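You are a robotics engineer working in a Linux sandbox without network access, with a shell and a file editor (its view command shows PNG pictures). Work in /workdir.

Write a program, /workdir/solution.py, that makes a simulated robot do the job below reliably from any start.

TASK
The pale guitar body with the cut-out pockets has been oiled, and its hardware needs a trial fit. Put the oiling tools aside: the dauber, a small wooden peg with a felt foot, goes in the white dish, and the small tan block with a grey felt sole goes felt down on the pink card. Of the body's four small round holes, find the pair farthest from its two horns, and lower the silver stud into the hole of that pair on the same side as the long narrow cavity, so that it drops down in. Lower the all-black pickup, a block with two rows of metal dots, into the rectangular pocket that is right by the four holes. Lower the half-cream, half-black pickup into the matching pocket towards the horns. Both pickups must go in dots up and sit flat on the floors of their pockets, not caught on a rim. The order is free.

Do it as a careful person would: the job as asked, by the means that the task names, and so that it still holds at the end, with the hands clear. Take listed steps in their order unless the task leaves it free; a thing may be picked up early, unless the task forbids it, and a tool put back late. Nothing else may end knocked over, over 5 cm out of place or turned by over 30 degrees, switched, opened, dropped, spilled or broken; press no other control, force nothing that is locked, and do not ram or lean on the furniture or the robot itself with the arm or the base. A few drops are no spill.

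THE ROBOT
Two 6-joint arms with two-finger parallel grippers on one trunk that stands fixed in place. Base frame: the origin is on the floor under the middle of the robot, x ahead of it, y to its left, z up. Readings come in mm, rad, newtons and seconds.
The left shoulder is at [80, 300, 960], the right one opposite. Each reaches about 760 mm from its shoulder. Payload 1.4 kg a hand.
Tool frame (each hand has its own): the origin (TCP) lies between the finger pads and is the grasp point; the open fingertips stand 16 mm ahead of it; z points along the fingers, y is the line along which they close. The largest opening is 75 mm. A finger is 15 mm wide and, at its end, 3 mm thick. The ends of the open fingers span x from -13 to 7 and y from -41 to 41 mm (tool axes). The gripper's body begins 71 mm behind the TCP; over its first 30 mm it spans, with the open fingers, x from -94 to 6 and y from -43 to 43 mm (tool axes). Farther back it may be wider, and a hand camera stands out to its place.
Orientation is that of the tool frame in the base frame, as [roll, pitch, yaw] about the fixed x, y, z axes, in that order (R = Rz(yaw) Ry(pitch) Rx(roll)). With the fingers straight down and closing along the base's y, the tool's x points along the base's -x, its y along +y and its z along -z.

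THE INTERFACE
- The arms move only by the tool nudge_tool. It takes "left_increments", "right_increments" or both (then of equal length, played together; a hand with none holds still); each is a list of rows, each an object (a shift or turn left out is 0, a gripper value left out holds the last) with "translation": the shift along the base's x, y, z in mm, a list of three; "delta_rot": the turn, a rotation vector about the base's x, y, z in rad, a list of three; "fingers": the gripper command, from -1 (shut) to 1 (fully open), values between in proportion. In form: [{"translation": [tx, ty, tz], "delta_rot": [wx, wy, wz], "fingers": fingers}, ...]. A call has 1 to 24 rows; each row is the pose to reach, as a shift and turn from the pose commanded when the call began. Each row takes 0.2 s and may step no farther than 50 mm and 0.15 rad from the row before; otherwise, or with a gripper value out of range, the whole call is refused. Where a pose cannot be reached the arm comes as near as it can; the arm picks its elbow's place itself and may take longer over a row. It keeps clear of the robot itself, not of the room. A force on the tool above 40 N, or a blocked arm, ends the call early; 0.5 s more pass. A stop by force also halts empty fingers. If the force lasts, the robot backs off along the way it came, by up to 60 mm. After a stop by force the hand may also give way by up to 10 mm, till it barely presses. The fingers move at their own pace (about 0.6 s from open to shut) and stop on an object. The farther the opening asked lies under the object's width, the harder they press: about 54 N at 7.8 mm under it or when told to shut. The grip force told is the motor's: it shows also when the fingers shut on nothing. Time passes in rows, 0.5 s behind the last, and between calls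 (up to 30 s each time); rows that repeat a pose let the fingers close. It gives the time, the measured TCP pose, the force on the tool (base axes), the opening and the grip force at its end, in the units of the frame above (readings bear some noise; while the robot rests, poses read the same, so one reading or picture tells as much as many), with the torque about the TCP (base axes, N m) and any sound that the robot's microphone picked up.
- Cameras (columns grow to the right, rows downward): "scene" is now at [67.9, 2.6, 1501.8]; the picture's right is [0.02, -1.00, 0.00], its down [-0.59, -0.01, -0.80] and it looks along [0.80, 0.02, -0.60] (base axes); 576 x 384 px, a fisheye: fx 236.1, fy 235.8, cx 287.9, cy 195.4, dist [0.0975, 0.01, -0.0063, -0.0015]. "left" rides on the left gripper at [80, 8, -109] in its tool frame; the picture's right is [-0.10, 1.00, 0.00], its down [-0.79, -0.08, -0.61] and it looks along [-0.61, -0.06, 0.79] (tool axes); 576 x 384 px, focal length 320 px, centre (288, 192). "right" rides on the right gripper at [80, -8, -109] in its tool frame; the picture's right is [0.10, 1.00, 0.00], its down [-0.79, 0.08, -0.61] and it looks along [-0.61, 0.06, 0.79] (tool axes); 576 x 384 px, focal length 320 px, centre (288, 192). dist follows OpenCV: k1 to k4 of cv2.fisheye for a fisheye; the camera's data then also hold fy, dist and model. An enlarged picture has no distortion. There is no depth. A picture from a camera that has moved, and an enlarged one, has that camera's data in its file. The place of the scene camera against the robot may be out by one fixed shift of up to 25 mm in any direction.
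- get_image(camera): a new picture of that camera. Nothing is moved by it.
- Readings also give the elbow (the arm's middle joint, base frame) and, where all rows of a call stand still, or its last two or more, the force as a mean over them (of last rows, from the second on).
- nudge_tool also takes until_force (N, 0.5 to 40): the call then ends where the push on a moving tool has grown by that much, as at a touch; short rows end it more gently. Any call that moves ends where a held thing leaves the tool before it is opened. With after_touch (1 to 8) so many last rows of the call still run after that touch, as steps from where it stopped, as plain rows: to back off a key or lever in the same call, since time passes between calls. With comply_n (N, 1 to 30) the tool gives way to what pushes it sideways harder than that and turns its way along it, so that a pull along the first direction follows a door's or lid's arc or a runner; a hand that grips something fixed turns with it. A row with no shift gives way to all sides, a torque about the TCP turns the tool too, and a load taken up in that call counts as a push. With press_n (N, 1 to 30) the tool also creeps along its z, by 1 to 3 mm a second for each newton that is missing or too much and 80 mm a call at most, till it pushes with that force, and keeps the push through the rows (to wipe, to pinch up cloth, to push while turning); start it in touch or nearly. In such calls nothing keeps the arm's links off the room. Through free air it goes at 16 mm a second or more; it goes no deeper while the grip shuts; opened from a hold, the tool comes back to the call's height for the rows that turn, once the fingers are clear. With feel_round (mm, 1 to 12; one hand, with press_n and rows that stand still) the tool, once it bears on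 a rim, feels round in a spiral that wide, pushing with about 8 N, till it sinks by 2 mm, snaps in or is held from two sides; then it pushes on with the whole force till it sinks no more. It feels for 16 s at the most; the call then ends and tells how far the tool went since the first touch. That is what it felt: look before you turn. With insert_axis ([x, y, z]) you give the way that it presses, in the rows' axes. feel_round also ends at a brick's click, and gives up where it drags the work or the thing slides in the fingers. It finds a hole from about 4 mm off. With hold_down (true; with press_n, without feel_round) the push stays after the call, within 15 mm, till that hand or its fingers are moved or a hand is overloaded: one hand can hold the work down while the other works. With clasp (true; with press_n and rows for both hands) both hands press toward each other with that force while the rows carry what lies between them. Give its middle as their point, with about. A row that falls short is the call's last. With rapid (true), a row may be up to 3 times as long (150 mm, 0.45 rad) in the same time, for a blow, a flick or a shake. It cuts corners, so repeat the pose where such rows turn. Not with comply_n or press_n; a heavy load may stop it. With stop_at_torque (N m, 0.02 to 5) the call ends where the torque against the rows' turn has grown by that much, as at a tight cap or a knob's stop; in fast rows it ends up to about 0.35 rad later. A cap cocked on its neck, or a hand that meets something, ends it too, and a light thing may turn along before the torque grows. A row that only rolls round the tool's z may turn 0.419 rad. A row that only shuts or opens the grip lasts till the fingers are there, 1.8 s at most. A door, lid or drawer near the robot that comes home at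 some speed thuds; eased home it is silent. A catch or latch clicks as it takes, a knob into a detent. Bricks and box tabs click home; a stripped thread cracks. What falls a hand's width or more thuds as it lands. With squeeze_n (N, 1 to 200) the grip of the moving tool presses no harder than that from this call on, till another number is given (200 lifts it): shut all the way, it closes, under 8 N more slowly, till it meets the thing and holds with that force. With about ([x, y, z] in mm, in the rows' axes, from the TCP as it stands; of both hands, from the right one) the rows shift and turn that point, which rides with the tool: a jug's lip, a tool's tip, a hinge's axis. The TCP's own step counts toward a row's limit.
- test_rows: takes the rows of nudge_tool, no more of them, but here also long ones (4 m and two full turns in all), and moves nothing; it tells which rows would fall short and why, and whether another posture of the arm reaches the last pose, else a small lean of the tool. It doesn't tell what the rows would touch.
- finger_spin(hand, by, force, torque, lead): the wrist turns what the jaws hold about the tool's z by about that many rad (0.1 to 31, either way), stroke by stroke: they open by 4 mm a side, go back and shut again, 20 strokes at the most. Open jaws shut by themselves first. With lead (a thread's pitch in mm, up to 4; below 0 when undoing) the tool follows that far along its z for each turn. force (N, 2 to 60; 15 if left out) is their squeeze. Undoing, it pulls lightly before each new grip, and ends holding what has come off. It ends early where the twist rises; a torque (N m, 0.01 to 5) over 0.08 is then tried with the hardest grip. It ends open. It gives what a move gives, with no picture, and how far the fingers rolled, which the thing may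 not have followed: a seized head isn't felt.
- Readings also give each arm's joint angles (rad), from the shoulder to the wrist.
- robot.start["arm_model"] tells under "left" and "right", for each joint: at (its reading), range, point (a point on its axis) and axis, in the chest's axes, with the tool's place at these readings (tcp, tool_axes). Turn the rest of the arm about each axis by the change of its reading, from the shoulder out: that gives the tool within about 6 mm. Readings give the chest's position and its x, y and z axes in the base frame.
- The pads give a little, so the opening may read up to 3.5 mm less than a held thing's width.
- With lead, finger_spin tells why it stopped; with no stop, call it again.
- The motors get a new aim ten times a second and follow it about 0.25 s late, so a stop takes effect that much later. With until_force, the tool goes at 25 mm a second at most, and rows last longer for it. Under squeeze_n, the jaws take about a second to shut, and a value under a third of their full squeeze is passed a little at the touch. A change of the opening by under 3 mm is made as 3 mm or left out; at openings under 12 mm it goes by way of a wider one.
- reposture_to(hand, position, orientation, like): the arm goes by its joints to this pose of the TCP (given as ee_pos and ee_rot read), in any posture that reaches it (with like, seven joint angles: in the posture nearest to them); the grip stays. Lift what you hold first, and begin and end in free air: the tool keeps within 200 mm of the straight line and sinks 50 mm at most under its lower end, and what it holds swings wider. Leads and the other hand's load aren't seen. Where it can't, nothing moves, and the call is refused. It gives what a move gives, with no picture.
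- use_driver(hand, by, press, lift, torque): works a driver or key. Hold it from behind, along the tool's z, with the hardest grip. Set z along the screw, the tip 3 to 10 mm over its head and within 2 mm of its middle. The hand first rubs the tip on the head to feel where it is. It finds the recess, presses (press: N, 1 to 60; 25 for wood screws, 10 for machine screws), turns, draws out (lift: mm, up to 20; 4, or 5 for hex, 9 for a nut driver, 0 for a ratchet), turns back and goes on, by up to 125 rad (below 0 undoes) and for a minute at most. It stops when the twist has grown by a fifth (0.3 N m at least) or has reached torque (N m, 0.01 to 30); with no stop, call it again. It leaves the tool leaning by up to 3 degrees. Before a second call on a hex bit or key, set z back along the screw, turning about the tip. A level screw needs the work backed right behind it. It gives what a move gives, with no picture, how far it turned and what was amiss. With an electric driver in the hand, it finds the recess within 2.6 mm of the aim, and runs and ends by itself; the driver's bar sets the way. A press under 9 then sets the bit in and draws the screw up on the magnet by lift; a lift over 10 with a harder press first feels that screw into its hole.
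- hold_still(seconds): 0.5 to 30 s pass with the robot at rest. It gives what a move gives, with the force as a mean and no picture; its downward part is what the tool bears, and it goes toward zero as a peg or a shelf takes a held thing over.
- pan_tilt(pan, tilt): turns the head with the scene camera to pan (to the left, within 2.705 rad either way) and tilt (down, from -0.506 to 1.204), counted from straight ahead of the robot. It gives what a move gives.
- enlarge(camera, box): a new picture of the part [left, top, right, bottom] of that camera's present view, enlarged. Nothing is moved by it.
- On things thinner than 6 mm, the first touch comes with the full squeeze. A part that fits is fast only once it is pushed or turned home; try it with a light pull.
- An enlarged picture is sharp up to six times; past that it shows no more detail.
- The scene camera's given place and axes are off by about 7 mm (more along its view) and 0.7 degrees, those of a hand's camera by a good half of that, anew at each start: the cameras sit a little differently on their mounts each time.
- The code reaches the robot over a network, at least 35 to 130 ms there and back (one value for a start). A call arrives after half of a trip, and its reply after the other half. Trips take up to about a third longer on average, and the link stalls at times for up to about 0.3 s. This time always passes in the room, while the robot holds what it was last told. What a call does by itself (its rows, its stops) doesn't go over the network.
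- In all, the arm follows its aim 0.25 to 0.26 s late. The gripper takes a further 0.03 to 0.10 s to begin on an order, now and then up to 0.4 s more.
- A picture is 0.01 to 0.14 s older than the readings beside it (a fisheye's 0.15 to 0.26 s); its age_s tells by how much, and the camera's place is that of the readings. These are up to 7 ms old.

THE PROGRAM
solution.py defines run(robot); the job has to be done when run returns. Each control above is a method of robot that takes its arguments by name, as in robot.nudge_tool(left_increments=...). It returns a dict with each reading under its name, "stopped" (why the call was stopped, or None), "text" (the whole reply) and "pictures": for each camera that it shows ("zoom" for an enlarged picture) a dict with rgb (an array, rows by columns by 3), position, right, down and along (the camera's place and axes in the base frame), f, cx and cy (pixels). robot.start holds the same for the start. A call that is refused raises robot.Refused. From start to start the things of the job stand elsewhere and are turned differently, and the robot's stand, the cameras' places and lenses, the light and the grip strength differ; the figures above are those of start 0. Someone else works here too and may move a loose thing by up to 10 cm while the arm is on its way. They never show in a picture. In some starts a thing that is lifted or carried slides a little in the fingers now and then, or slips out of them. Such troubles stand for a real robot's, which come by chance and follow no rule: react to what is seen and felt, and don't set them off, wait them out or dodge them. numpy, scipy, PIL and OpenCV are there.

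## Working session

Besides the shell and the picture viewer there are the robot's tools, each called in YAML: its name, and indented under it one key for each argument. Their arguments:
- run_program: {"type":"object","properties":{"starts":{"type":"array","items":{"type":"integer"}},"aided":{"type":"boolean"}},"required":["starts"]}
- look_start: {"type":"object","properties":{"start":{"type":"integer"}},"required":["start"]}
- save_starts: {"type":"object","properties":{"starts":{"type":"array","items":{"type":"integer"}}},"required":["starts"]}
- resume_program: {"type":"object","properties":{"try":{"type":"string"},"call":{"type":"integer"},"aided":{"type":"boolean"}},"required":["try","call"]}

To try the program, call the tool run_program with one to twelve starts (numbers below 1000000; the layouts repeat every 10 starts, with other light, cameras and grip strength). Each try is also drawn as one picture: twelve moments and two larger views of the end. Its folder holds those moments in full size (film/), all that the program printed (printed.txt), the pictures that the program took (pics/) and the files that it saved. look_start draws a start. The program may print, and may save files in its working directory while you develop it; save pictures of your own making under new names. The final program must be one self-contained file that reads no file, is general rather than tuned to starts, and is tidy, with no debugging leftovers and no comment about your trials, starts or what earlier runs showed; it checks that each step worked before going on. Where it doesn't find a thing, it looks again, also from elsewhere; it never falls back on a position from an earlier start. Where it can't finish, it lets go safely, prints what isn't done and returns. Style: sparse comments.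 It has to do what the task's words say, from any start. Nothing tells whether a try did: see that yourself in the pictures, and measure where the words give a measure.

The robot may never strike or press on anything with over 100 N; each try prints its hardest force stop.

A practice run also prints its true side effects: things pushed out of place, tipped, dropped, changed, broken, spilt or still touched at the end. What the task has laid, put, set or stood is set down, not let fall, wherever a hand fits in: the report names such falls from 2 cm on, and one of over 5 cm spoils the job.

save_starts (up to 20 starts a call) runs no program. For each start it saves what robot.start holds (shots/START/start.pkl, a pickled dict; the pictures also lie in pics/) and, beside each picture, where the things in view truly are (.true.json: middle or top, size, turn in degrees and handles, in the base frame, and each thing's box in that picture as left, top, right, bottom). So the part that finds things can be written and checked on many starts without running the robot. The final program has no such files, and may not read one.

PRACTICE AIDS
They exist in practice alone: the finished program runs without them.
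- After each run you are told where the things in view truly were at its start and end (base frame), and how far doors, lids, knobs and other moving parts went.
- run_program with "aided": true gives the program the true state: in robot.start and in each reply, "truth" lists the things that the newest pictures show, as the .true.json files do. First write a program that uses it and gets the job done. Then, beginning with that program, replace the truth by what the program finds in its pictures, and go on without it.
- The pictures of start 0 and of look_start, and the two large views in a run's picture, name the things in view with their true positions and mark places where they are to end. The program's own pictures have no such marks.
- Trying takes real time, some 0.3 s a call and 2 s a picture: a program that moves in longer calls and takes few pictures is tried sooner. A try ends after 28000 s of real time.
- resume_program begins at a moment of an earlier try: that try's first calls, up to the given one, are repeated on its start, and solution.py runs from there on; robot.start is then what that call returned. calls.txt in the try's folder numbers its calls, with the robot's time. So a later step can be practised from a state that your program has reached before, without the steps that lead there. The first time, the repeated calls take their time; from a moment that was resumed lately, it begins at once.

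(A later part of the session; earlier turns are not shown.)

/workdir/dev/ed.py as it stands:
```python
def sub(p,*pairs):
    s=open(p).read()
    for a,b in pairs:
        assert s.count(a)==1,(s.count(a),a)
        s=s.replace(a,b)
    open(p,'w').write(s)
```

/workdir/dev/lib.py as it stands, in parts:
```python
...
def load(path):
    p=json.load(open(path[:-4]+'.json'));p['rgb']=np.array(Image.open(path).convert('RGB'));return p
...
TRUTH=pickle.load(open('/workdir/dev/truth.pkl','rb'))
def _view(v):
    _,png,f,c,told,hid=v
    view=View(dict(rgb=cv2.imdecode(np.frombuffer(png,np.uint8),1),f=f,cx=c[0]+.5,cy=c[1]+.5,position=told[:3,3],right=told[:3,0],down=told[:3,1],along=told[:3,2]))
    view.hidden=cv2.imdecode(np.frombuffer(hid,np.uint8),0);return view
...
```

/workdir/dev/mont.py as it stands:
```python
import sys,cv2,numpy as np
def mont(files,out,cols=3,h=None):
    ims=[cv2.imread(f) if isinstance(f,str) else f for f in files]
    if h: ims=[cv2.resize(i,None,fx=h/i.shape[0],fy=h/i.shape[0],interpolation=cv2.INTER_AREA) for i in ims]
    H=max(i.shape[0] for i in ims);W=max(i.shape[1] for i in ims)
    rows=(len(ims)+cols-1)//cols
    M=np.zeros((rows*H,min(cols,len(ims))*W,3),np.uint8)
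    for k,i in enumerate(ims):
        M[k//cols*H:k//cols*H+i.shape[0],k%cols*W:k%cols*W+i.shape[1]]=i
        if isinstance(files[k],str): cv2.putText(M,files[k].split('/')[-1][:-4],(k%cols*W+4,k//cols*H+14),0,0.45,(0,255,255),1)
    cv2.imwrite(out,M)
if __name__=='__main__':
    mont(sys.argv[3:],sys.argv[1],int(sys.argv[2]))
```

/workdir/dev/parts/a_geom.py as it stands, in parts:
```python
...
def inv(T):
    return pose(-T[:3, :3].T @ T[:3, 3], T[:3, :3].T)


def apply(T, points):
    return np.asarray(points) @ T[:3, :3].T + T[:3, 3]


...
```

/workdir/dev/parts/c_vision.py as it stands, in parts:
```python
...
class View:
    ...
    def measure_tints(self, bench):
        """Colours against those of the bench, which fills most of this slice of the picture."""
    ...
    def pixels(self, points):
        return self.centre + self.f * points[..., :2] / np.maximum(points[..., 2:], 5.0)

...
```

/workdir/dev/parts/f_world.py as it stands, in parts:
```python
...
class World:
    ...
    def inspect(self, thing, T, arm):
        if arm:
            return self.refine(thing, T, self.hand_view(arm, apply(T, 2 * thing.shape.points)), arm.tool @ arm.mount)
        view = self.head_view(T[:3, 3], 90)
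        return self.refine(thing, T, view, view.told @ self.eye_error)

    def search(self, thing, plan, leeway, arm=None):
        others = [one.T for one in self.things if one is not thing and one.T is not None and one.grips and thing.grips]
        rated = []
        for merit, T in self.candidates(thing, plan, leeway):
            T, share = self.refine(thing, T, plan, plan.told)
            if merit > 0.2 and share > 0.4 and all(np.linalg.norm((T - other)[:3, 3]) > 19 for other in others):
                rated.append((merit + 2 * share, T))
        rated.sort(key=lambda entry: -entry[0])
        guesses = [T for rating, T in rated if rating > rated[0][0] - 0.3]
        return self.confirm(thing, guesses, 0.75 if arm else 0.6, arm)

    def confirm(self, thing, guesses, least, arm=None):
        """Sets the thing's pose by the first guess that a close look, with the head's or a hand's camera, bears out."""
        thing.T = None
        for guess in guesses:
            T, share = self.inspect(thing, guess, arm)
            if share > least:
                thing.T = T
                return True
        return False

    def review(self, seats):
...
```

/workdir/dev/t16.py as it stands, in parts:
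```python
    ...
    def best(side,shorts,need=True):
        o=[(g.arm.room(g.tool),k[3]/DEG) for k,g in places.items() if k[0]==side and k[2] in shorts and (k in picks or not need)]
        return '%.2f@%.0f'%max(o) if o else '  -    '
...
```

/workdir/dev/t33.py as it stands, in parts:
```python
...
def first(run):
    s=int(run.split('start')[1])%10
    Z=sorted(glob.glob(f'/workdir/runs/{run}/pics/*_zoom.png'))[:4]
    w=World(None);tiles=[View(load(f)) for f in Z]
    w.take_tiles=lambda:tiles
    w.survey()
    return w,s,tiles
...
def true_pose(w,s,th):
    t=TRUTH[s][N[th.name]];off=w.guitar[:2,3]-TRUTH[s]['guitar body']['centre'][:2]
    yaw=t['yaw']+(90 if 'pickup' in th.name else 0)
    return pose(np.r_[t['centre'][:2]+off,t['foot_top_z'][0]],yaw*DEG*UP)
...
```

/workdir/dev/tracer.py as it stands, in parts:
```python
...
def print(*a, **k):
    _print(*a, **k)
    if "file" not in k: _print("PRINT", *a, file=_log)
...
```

View /workdir/dev/v.png

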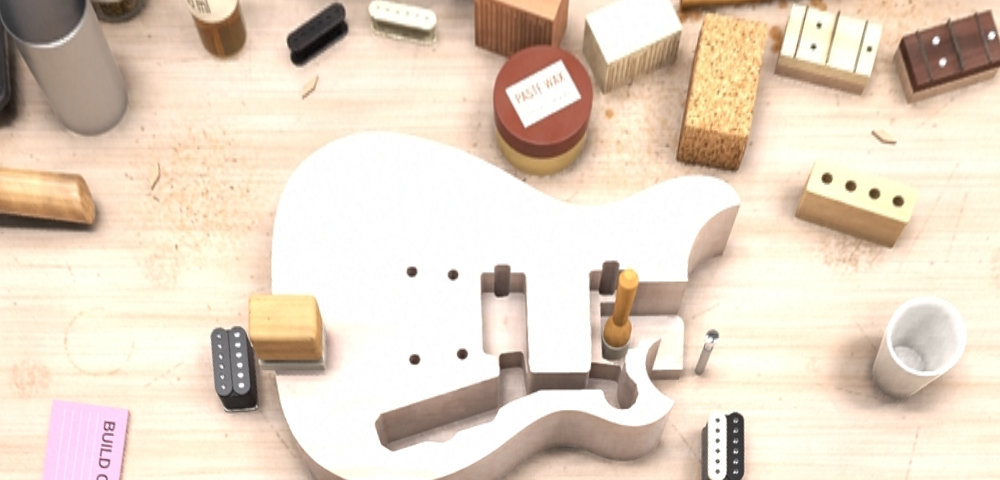

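```bash
cd /workdir/dev; python3 - <<'E'
from ed import sub
sub('parts/f_world.py',('''        """Sets the thing's pose by the first guess that a close look, with the head's or a hand's camera, bears out."""
        thing.T = None
        for guess in guesses:
            T, share = self.inspect(thing, guess, arm)
            if share > least:
                thing.T = T
                return True
        return False
''','''        """Sets the thing's pose by the guess that a close look, with the head's or a hand's camera, bears out best."""
        thing.T = None
        for guess in guesses:
            T, share = self.inspect(thing, guess, arm) if least < 0.93 else (None, 0)
            if share > least:
                thing.T, least = T, share + 0.08
        return thing.T is not None
'''),('if rating > rated[0][0] - 0.3]','if rating > rated[0][0] - 0.45]'))
E
sed -n 20,60p lib.py; cat > t36.py <<'E'
from lib import *
D=[(f,pickle.load(open(f,'rb'))) for f in sorted(glob.glob('/workdir/runs/05[56]*/drop_*.pkl'))]
ims=[]
for f,d in D:
    if d['true'] and d['true']['tilt']>5:
        v=_view(d['close']);i=cv2.resize(v.rgb[128:448,128:448,::-1],(300,300));cv2.putText(i,f[-19:-4]+' %d'%d['true']['tilt'],(2,12),0,.45,(255,0,0));ims.append(i)
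mont(ims,'v.png',5);print(v.rgb.shape,v.f)
E
python3 t36.py
```

```text
    _,png,f,c,told,hid=v
    view=View(dict(rgb=cv2.imdecode(np.frombuffer(png,np.uint8),1),f=f,cx=c[0]+.5,cy=c[1]+.5,position=told[:3,3],right=told[:3,0],down=told[:3,1],along=told[:3,2]))
    view.hidden=cv2.imdecode(np.frombuffer(hid,np.uint8),0);return view
def snap(path):
    d=pickle.load(open(path,'rb'));w=World(None);w.guitar,w.eye_errors[0.0]=d["guitar"],d["eye_error"]
    T={t.name:t for t in w.things}
    for n,x in d['things'].items(): T[n].T=x
    def un(v):
        if isinstance(v,list): return [un(x) for x in v]
        if isinstance(v,tuple) and v and isinstance(v[0],str):
            if v[0]=='view': return _view(v)
            if v[0]=='thing': return T[v[1]]
            if v[0]=='arm':
                a=Arm.__new__(Arm);a.side=v[1];a.sign=1 if v[1]=='left' else -1;a.shoulder=np.array([60.,300*a.sign,960]);a.state=v[3];a.play=0.;a.calibrated=True;a.slack=np.zeros(6)
                for k,x in v[2].items(): setattr(a,k,un(x))
                return a
        return v
    return d['name'],w,un(d['args']),d['kw']
LAST=[]
_fit0=fit
def fit(views, model, place, prior, reaches, shift=None, start=None):
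    r=_fit0(views, model, place, prior, reaches, shift, start);LAST[:]=[views,model,place(r.x),r,place(np.zeros(len(r.x)))];return r
def overlay(k=0,scale=1,crop=None):
    views,model,T,r,T0=LAST;v=views[k];e=model(v,T)
    im=cv2.resize(v.rgb[...,::-1],None,fx=scale,fy=scale,interpolation=cv2.INTER_CUBIC)
    if len(e.points)>2:
        sc=v.f/apply(T,e.points)[:,2];miss,con=e.search(max(2,round(.7*np.median(sc))))
        ok=(con>1.2)&(np.abs(miss)<np.maximum(1.3,.5*sc))
        for u,o in zip(e.pixels,ok): cv2.circle(im,tuple((((u+.5)*scale-.5)*16).astype(int)),14,(0,200,0) if o else (0,0,255),-1,cv2.LINE_AA,4)
    if crop:
        lo=np.maximum((e.pixels.min(0)-15)*scale,0).astype(int);hi=((e.pixels.max(0)+15)*scale).astype(int);im=im[lo[1]:hi[1],lo[0]:hi[0]]
    return imTraceback (most recent call last):
  File "/workdir/dev/t36.py", line 6, in <module>
    v=_view(d['close']);i=cv2.resize(v.rgb[128:448,128:448,::-1],(300,300));cv2.putText(i,f[-19:-4]+' %d'%d['true']['tilt'],(2,12),0,.45,(255,0,0));ims.append(i)
      ^^^^^
NameError: name '_view' is not defined. Did you mean: 'View'?
```

View /workdir/dev/v.png

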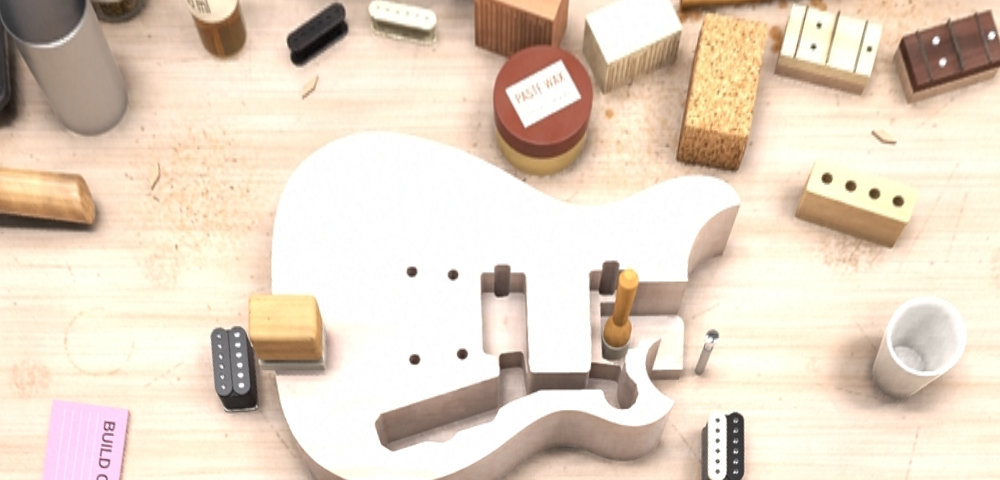

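```bash
cd /workdir/dev; echo 'unview=_view' >> lib.py; sed -i 's/_view(/unview(/' t36.py; python3 t36.py
```

```text
(576, 576, 3) 1755.7
```

View /workdir/dev/v.png

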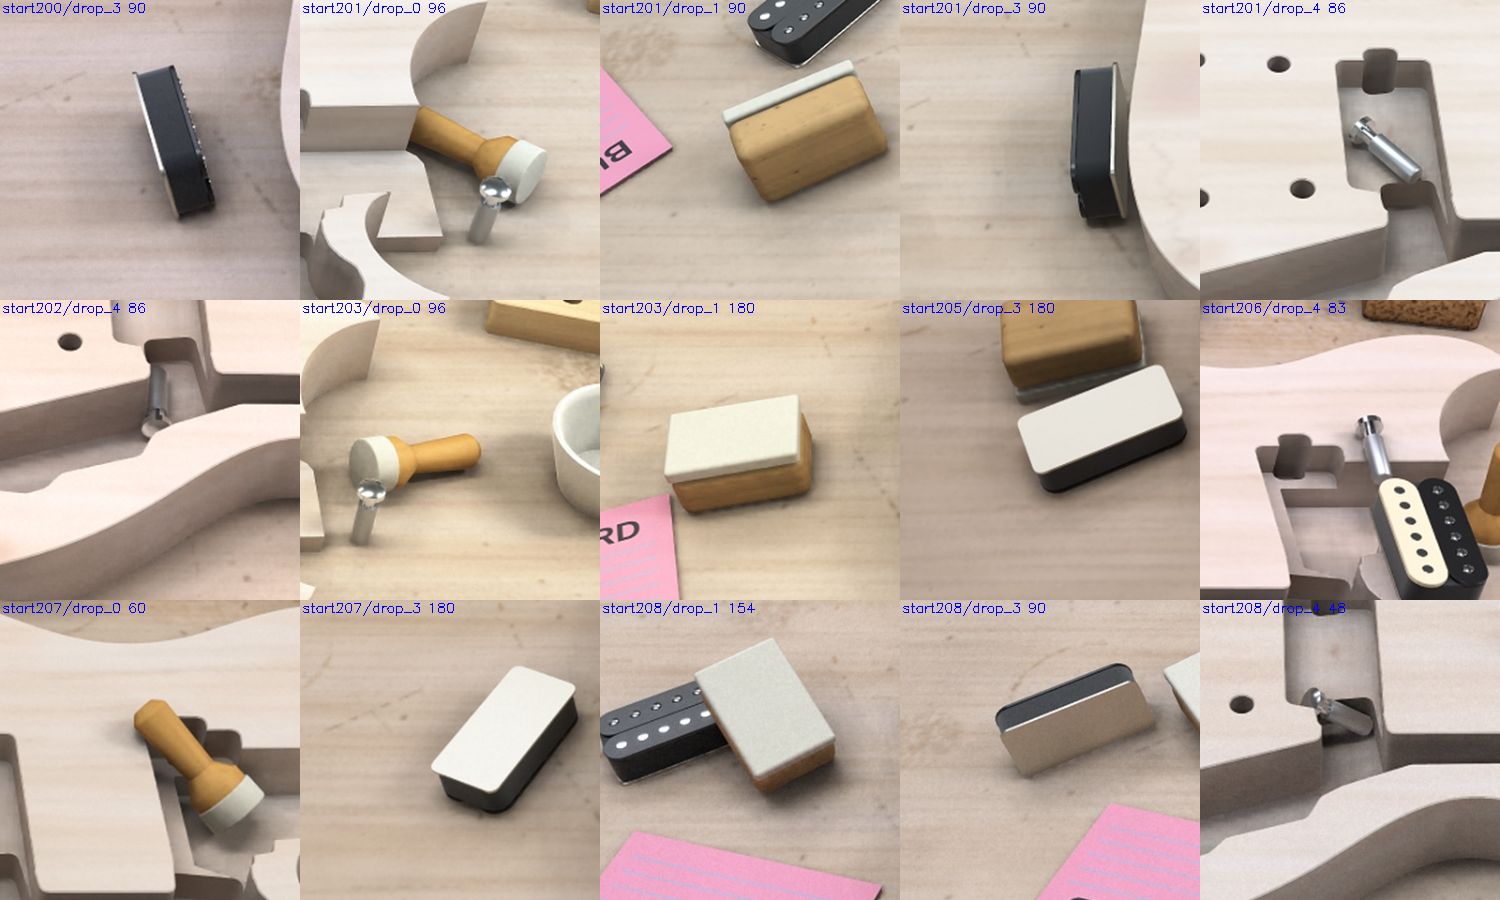

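```bash
cd /workdir/dev; cat mkmodels.py | head -30; grep -n "Shape\|TINTS\|WOOD" -n models_src.py | head -30; cat > t37.py <<'E'
from t33 import *
def drops():
    out=[]
    for run in sorted(glob.glob('/workdir/runs/05[56]*')):
        fs=sorted(glob.glob(run+'/drop_*.pkl'))
        if not fs: continue
        w0,s,_=first(run.split('/')[-1]);before=w0.plan
        T0={t.name:true_pose(w0,s,t) for t in w0.things}
        for f in fs:
            d=pickle.load(open(f,'rb'));p=unview(d['plan']);p.measure_tints(np.s_[140:420:4,140:-140:4])
            d['before']=np.float16(before.tint);d['tint']=np.float16(p.tint);before=p;d['f']=f[-19:-4]
            d['off']=d['guitar'][:2,3]-TRUTH[s]['guitar body']['centre'][:2]
            pickle.dump(d,open('drops/%s.pkl'%d['f'].replace('/','_'),'wb'))
os.makedirs('drops',exist_ok=True);drops()
E
python3 t37.py; ls drops | wc -l; python3 - <<'E'
from lib import *
ims=[]
for n in ('start200_drop_3','start201_drop_0','start201_drop_1','start201_drop_4','start202_drop_4','start203_drop_0','start203_drop_1','start205_drop_3','start206_drop_4','start208_drop_1'):
    d=pickle.load(open(f'drops/{n}.pkl','rb'));p=unview(d['plan']);c=np.array(d['true']['centre'],float);c[:2]+=d['off']
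    u=p.pixels(apply(inv(p.told),c)).astype(int);S=np.s_[u[1]-55:u[1]+55,u[0]-55:u[0]+55];t=np.float32(d['tint'])[S];b=np.float32(d['before'])[S]
    def L(m,s): return np.exp(-.5*(((t-m)/s)**2).sum(2))
    cls=np.dstack([L((-1.15,-.09,.11),(.7,.06,.06)),L((-.1,-.09,.04),(.45,.04,.05)),L((-.3,.17,-.38),(.5,.12,.16))])
    ch=np.linalg.norm((t-b)/[.25,.06,.06],axis=2)
    ims.append(cv2.resize(np.vstack([p.rgb[S][...,::-1],np.uint8(cls*255),np.uint8(np.clip(ch*128,0,255))[...,None].repeat(3,2)]),None,fx=1.5,fy=1.5))
mont(ims,'v.png',10)
E
```

```text
src=open('/workdir/dev/models_src.py').read()
open('/workdir/dev/parts/d_models.py','w').write(src.replace('@OUTLINE@',open('/workdir/dev/outline2.txt').read().strip()))
47:TINTS = {"orange": ((-0.7, 0.22, -0.46), (0.5, 0.09, 0.11)), "tan": ((-0.05, 0.08, -0.22), (0.25, 0.05, 0.07)),
51:WOOD = (0.3, -0.3, -0.9)
78:    return Thing(name, Shape([(slab(66, 33.5, 6.8, 1.6, 15.8), LIGHTER)] + bobbins, marks), probes,
83:    stud = Shape([(lathe((3.9, 0), (4.55, 1), (4.55, 24.9)), ANY), (lathe((3.2, 24.9), (3.2, 31.8)), ANY),
85:    dauber = Shape([(lathe((13, 0), (13, 10)), ANY), (lathe((13, 10), (13, 17.7), (11.4, 20.5), (7.7, 25.7)), WOOD),
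86:                    (lathe((7, 25.7), (8.95, 59.8), (5.2, 63.8)), WOOD)])
87:    block = Shape([(slab(60, 40, 1.5, 0, 6), ANY),
88:                   (np.vstack([slab(52.5, 31.5, 0.5, 6, 32), slab(59.2, 38.2, 3.2, 10, 28)]), WOOD)])
90:    dish = Shape([(lathe((26.4, 0), (36, 31)), ANY), (lathe((37.9, 31), (37.9, DISH_HEIGHT)), None)],
92:    card = Shape([(slab(127, 76, 0.5, 0.5, 1.8), (0, -0.8, 0.6))])
33
```

View /workdir/dev/v.png

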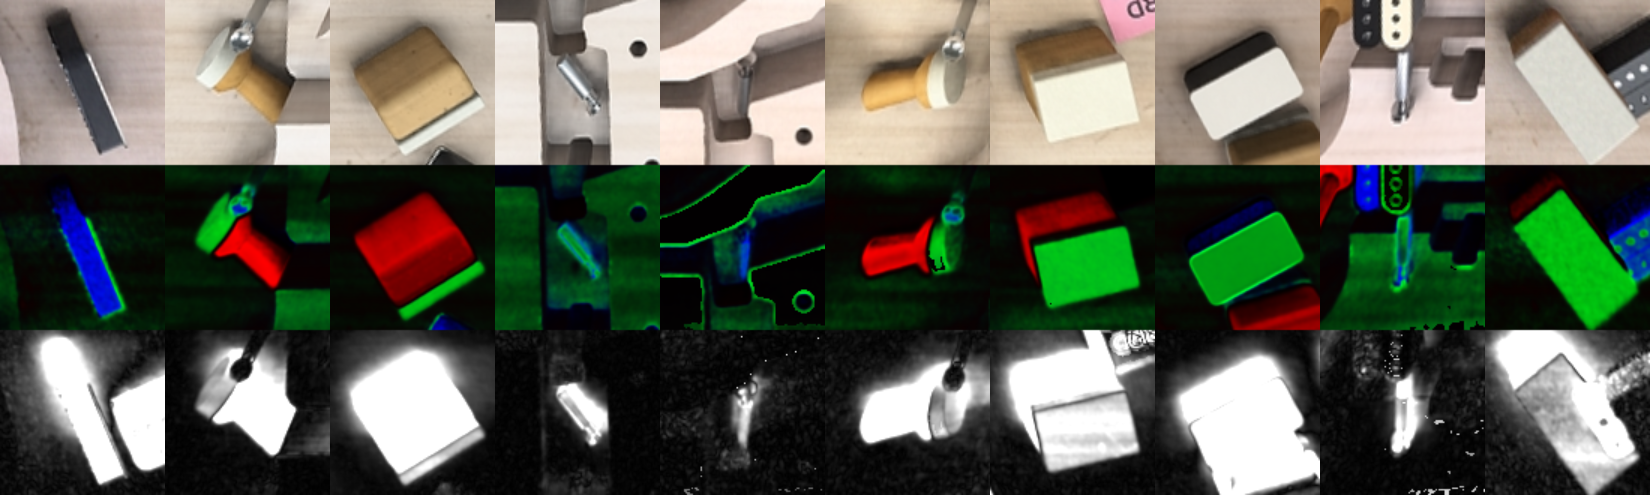

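```bash
cd /workdir/dev; ls; wc -l parts/*.py; cat build.sh
```

```text
__pycache__
ba0.pkl
ba1.pkl
ba2.pkl
ba_guitar.py
ba_guitar2.py
build.sh
cams.pkl
drop.py
drops
ed.py
ex.py
exp1.py
exp10.py
exp11.py
exp12.py
exp13.py
exp14.py
exp15.py
exp16.py
exp17.py
exp18.py
exp19.py
exp2.py
exp20.py
exp21.py
exp22.py
exp23.py
exp24.py
exp25.py
exp3.py
exp4.py
exp5.py
exp6.py
exp7.py
exp8.py
exp9.py
expc.py
eyes.pkl
final_v1.py
finger_ba.py
fr1.py
fr2.py
fr3.py
fr4.pkl
fr4.py
fr5.py
fr6.py
h1.pkl
h2.pkl
h3.pkl
h4.pkl
h5.pkl
h6.pkl
kin0.py
last_solution.py
lib.py
mkmodels.py
mkplans.py
models_src.py
mont.py
norm_guitar.py
outline.txt
outline2.txt
parts
parts_old_1
parts_old_2
parts_old_3
parts_old_4
parts_old_5
parts_old_6
parts_old_7
parts_old_8
parts_old_9
plans
plot.py
reg.py
show.py
summ.py
sw.pkl
sw2.pkl
t1.py
t10.py
t11.py
t12.py
t13.py
t14.py
t15.py
t16.py
t17.py
t18.py
t19.py
t2.py
t20.py
t21.py
t22.py
t23.py
t24.py
t25.py
t26.py
t27.py
t28.py
t29.py
t3.py
t30.py
t31.log
t31.out
t31.py
t32.py
t33.py
t34.py
t35.py
t36.py
t37.py
t4.py
t5.py
t6.py
t7.py
t8.py
t9.py
tints.pkl
tracer.py
truth.pkl
v.png
vis0.py
  125 parts/a_geom.py
  202 parts/c_vision.py
  129 parts/d_models.py
  258 parts/e_arm.py
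  349 parts/f_world.py
  460 parts/g_job.py
 1523 total
#!/bin/bash
cd /workdir/dev; python3 mkmodels.py
if [ "$1" = final ]; then cat parts/*.py > ../solution.py; else cat parts/*.py tracer.py > ../solution.py; fi
python3 -m pyflakes ../solution.py 2>/dev/null; python3 -c "import ast;ast.parse(open('../solution.py').read())"
```

```bash
cd /workdir/dev; cat parts/a_geom.py parts/c_vision.py
```

```text
"""Trial fit of guitar hardware: clears away the oiling tools, then seats a stud and two pickups."""
import itertools
from collections import Counter, namedtuple
from functools import partial

import cv2
import numpy as np
from scipy.linalg import block_diag
from scipy.spatial.transform import Rotation

UP = np.array([0.0, 0.0, 1.0])
DEG = np.pi / 180


class Failed(Exception):
    pass


# ---------------------------------------------------------------- geometry (mm, rad, 4 x 4 poses)

def pose(at=(0, 0, 0), rot=None):
    T = np.eye(4)
    T[:3, 3] = at
    if rot is not None:
        T[:3, :3] = turn(rot) if np.ndim(rot) == 1 else rot
    return T


def turn(vector):
    return cv2.Rodrigues(np.asarray(vector, float))[0]


def turn_between(A, B):
    return Rotation.from_matrix(B[:3, :3] @ A[:3, :3].T).as_rotvec()


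def inv(T):
    return pose(-T[:3, :3].T @ T[:3, 3], T[:3, :3].T)


def apply(T, points):
    return np.asarray(points) @ T[:3, :3].T + T[:3, 3]


def nudged(T, twist):
    """T shifted by twist[:3] and turned about its own origin by twist[3:], both in the outer axes."""
    return pose(T[:3, 3] + twist[:3], turn(twist[3:]) @ T[:3, :3])


def twist_between(A, B):
    return np.r_[B[:3, 3] - A[:3, 3], turn_between(A, B)]


def raised(T, height):
    return pose(T[:3, 3] + height * UP, T[:3, :3])


def unit(v):
    return v / np.maximum(np.linalg.norm(v, axis=-1, keepdims=True), 1e-9)


def wrap(angle):
    return (angle + np.pi) % (2 * np.pi) - np.pi


def bearing(v):
    return np.arctan2(v[1], v[0])


def lean_of(T):
    return np.arccos(np.clip(T[2, 2], -1, 1))


def spread(*sigmas):
    return np.diag(np.square(np.hstack(sigmas)))


def hand_axes(heading, tilt):
    """Tool axes with a level closing line and the fingers tilted from straight down towards the heading."""
    z = np.array([np.sin(tilt) * np.cos(heading), np.sin(tilt) * np.sin(heading), -np.cos(tilt)])
    y = np.array([-np.sin(heading), np.cos(heading), 0.0])
    return np.c_[np.cross(y, z), y, z]


def ring(radius, z, centre=(0, 0), count=24):
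    a = np.arange(count) * 2 * np.pi / count
    return np.c_[centre[0] + radius * np.cos(a), centre[1] + radius * np.sin(a), np.full(count, z)]


def lathe(*profile):
    return np.vstack([ring(radius, z) for radius, z in profile])


def rounded(length, width, radius, z, y=0.0):
    a = np.linspace(0, np.pi / 2, 5)
    corner = np.c_[length / 2 - radius * (1 - np.cos(a)), width / 2 - radius * (1 - np.sin(a))]
    half = np.vstack([corner, corner[::-1] * [-1, 1]])
    return np.c_[np.vstack([half, -half]) + [0, y], np.full(20, z)]


def slab(length, width, radius, low, high, y=0.0):
    return np.vstack([rounded(length, width, radius, z, y) for z in (low, high)])


def box(xs, ys, zs):
    return np.array(list(itertools.product(xs, ys, zs)), float)


def along(line, step):
    """Evenly spaced points of a polyline, with its direction at each."""
    run = np.r_[0, np.cumsum(np.linalg.norm(np.diff(line, axis=0), axis=1))]
    count = max(int(run[-1] / step), 1)
    s = (np.arange(count) + 0.5) * run[-1] / count
    i = np.clip(np.searchsorted(run, s) - 1, 0, len(line) - 2)
    direction = unit(line[i + 1] - line[i])
    return line[i] + direction * (s - run[i])[:, None], direction


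def closed(line):
    return np.vstack([line, line[:1]])


def widened(image, radius):
    size = 2 * int(round(radius)) + 1
    return cv2.dilate(image, cv2.getStructuringElement(cv2.MORPH_ELLIPSE, (size, size)))


# ---------------------------------------------------------------- pictures and edge fitting

class View:
    """One pinhole picture, prepared for edge search."""

    def __init__(self, picture):
        self.rgb = np.ascontiguousarray(picture["rgb"], np.uint8)
        self.f = float(picture["f"])
        self.centre = np.array([picture["cx"], picture["cy"]]) - 0.5
        self.size = np.array(self.rgb.shape[1::-1])
        u, _, v = np.linalg.svd(np.array([picture["right"], picture["down"], picture["along"]]).T)
        self.told = pose(picture["position"], u @ v)
        lab = cv2.cvtColor(self.rgb.astype(np.float32) / 255, cv2.COLOR_RGB2Lab)
        self.lab = np.dstack([cv2.GaussianBlur(lab[..., 0], (0, 0), 0.8), cv2.GaussianBlur(lab[..., 1:], (0, 0), 1.3)])
        self.hidden = np.zeros(self.rgb.shape[:2], np.uint8)

    def measure_tints(self, bench):
        """Colours against those of the bench, which fills most of this slice of the picture."""
        logs = np.log(cv2.GaussianBlur(self.rgb.astype(np.float32), (0, 0), 0.8) + 8)
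        clipped = logs > np.log(258)
        shown = self.hidden[bench] == 0
        hues = (logs - logs[..., 1:2])[bench][shown & ~clipped[bench].any(2)]
        logs -= np.median(hues, 0) + np.median(logs[bench][shown][:, 1])
        red, green, blue = cv2.split(np.where(clipped, logs.max(2, keepdims=True), logs))
        self.tint = np.where(self.hidden[..., None], 0, np.dstack([green, red - green, blue - green]))

    def pixels(self, points):
        return self.centre + self.f * points[..., :2] / np.maximum(points[..., 2:], 5.0)

    def inside(self, pixels, margin=4):
        return ((pixels >= margin) & (pixels < self.size - 1 - margin)).all(-1)

    def sample(self, image, pixels):
        pixels = pixels.astype(np.float32)
        return cv2.remap(image, pixels[..., 0], pixels[..., 1], cv2.INTER_LINEAR, borderMode=cv2.BORDER_REPLICATE)

    def cover(self, solids, margin=3):
        """Mask of convex solids given in the camera's frame."""
        mask = np.zeros(self.rgb.shape[:2], np.uint8)
        for solid in solids:
            solid = solid[solid[:, 2] > 10]
            if len(solid) > 2:
                corners = np.clip(self.pixels(solid), -9999, 9999).round().astype(np.int32)
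                cv2.fillConvexPoly(mask, cv2.convexHull(corners), 1)
        return cv2.dilate(mask, np.ones((2 * margin + 1,) * 2, np.uint8))


class Edges:
    """Edge points of a model in one view; the outside lies to the left of each direction in the picture.

    A point's shade is the Lab change expected on the way out, or zero where any change will do.
    """

    def __init__(self, view, T, points, directions, shades, hidden=None):
        seen = apply(T, points)
        pixels = view.pixels(seen)
        keep = view.inside(pixels) & (seen[:, 2] > 20)
        at = pixels[keep].round().astype(int)
        free = view.hidden[at[:, 1], at[:, 0]] == 0
        keep[keep] = free if hidden is None else free & (hidden[at[:, 1], at[:, 0]] == 0)
        self.view, self.points, self.shades, self.pixels = view, points[keep], shades[keep], pixels[keep]
        ahead = unit(view.pixels(apply(T, self.points + 0.05 * directions[keep])) - self.pixels)
        self.normals = np.c_[ahead[:, 1], -ahead[:, 0]]

    def motions(self, T):
        """How each point's pixel moves with a twist of the model in the camera's axes."""
        seen = apply(T, self.points)
        shift = np.zeros((len(seen), 2, 3))
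        shift[:, 0, 0] = shift[:, 1, 1] = 1
        shift[:, :, 2] = -seen[:, :2] / seen[:, 2:]
        shift *= self.view.f / seen[:, 2, None, None]
        return np.dstack([shift, np.cross((seen - T[:3, 3])[:, None], shift)])

    def strength(self, change):
        expected = np.einsum("n...c,nc->n...", change, self.shades)
        free = ~self.shades.any(1)
        expected[free] = np.linalg.norm(change[free] * [1, 1.5, 1.5], axis=-1)
        return expected

    def search(self, reach):
        """Distance along each normal to the likeliest edge, and that edge's contrast."""
        steps = np.arange(-reach - 1, reach + 1.01, 0.5)
        line = self.pixels[:, None] + self.normals[:, None] * steps[:, None]
        side = self.normals[:, None, ::-1] * [1, -1]
        profile = sum(self.view.sample(self.view.lab, line + k * side) for k in (-1.2, 0, 1.2)) / 3
        slope, steps = self.strength(profile[:, 2:] - profile[:, :-2]), steps[2:-2]
        before, here, after = slope[:, :-2], slope[:, 1:-1], slope[:, 2:]
        merit = np.where((here > before) & (here >= after), np.clip(here, 0, 10), 0)
        merit = merit * np.exp(-0.5 * (steps / reach) ** 2)
        best = np.arange(len(merit)), merit.argmax(1)
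        a, b, c = before[best], here[best], after[best]
        offset = np.clip(0.25 * (a - c) / np.minimum(a - 2 * b + c, -1e-6), -0.5, 0.5)
        return steps[best[1]] + offset, np.where(merit[best] > 0, b, 0)

    def best_shift(self, reach, step):
        """The picture shift that lays these edges best on the picture's own."""
        if len(self.points) < 8:
            return np.zeros(2)
        smooth = cv2.GaussianBlur(self.view.lab, (0, 0), 0.6 * step)
        grid = np.arange(-(reach // step), reach // step + 1) * step
        shifts = np.array(list(itertools.product(grid, grid)), float)
        spots = self.pixels[:, None] + shifts
        across = 0.5 * step * self.normals[:, None]
        change = self.view.sample(smooth, spots + across) - self.view.sample(smooth, spots - across)
        across = across[..., ::-1] * [1, -1]
        lengthwise = self.view.sample(smooth, spots + across) - self.view.sample(smooth, spots - across)
        slope = self.strength(change)
        merit = slope / (np.abs(slope) + 2 * np.linalg.norm(lengthwise, axis=-1) + 1.5)
        merit = (merit * self.view.inside(spots) * (self.view.sample(self.view.hidden, spots) == 0)).mean(0)
        return shifts[merit.argmax()]


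Fit = namedtuple("Fit", "x cov share hits merit")
NEAR = [8, 8, 6, 4, 4, 3, 2]  # reaches of the edge search in pixels, round by round


def fit(views, model, place, prior, reaches, shift=None, start=None):
    """Finds the parameters x, with the prior N(0, prior), that lay a model's edges on pictures of one camera.

    place(x) is the model's pose in the camera's frame; shift = (reach, step) first slides it over the first picture.
    """
    x = np.zeros(len(prior)) if start is None else np.array(start, float)
    known = np.linalg.inv(prior)
    T = place(x)
    twists = np.array([twist_between(T, place(x + d)) / d.sum() for d in np.diag(1e-3 * np.sqrt(np.diag(prior)))]).T
    if shift:
        edges = model(views[0], T)
        goal = edges.pixels + edges.best_shift(*shift)
        for _ in range(3 if len(goal) else 0):
            T = place(x)
            J = edges.motions(T).reshape(-1, 6) @ twists
            miss = (goal - views[0].pixels(apply(T, edges.points))).ravel()
            weight = 2.0 / len(goal)
            x = x + np.linalg.solve(known + weight * J.T @ J, weight * J.T @ miss - known @ x)
    for least in reaches:
        T = place(x)
        A, b, found = known.copy(), -known @ x, np.zeros(0)
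        for view in views:
            edges = model(view, T)
            if len(edges.points) < 3:
                continue
            scale = view.f / apply(T, edges.points)[:, 2]
            reach = max(least, round(0.7 * np.median(scale)))
            miss, contrast = edges.search(reach)
            J = np.einsum("nij,ni->nj", edges.motions(T), edges.normals) @ twists
            trust = (contrast > 0.8) * np.minimum(contrast / 4, 1) / (1 + (3 * miss / reach) ** 2) ** 2
            # Neighbouring points share their errors, so many of them count no more than a few dozen.
            weight = trust / (0.15 * reach ** 2) * min(1, 60 / len(miss))
            A += J.T @ (J * weight[:, None])
            b += J.T @ (weight * miss)
            found = np.r_[found, contrast * (np.abs(miss) < np.maximum(1.3, 0.5 * scale))]
        x = x + np.linalg.solve(A, b)
    hits, count = int((found > 1.2).sum()), max(len(found), 1)
    return Fit(x, np.linalg.inv(A), hits / count, hits, np.minimum(found / 10, 1).sum() / count)


def best_fit(views, model, place, prior, shift, start=None):
    """Tries nearer and wider searches, with and without sliding first, till one finds most of the edges."""
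    fits = []
    for reaches, slide in itertools.product((NEAR, [24, 24, 20, 16, 12, 12] + NEAR), (shift, None)):
        fits.append(fit(views, model, place, prior, reaches, slide, start))
        if fits[-1].share > 0.8:
            break
    return max(fits, key=lambda found: found.hits)


class Shape:
    """A thing as convex solids, each with the shade of its outline, and marks that show between two elevations."""

    def __init__(self, solids, marks=()):
        self.solids = [solid for solid, _ in solids]
        self.shades = [shade for _, shade in solids]
        self.marks = marks
        self.points = np.vstack(self.solids)

    def outline(self, view, T):
        hulls = []
        for solid in self.solids:
            pixels = view.pixels(apply(T, solid)).astype(np.float32)
            order = cv2.convexHull(pixels, clockwise=False, returnPoints=False)[:, 0]
            hulls.append((solid[order], pixels[order]))
        spacing = max(0.5, 3.0 * T[2, 3] / view.f)
        found = []
        for k, ((corners, _), shade) in enumerate(zip(hulls, self.shades)):
            if shade is None:
                continue
            points, directions = along(closed(corners), spacing)
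            pixels = view.pixels(apply(T, points))
            keep = np.ones(len(points), bool)
            for _, other in hulls[:k] + hulls[k + 1:]:
                sides = unit(np.roll(other, -1, 0) - other)
                offset = pixels[:, None] - other
                keep &= (sides[:, 0] * offset[..., 1] - sides[:, 1] * offset[..., 0]).min(1) < 0.3
            found.append((points[keep], directions[keep], np.tile(shade, (keep.sum(), 1))))
        eye = inv(T)[:3, 3]
        for line, shade, lowest, highest in self.marks:
            if lowest < unit(eye - line.mean(0))[2] <= highest:
                points, directions = along(closed(line[::-1]), spacing)
                found.append((points, directions, np.tile(shade, (len(points), 1))))
        return [np.vstack(column).astype(float) for column in zip(*found)]
```

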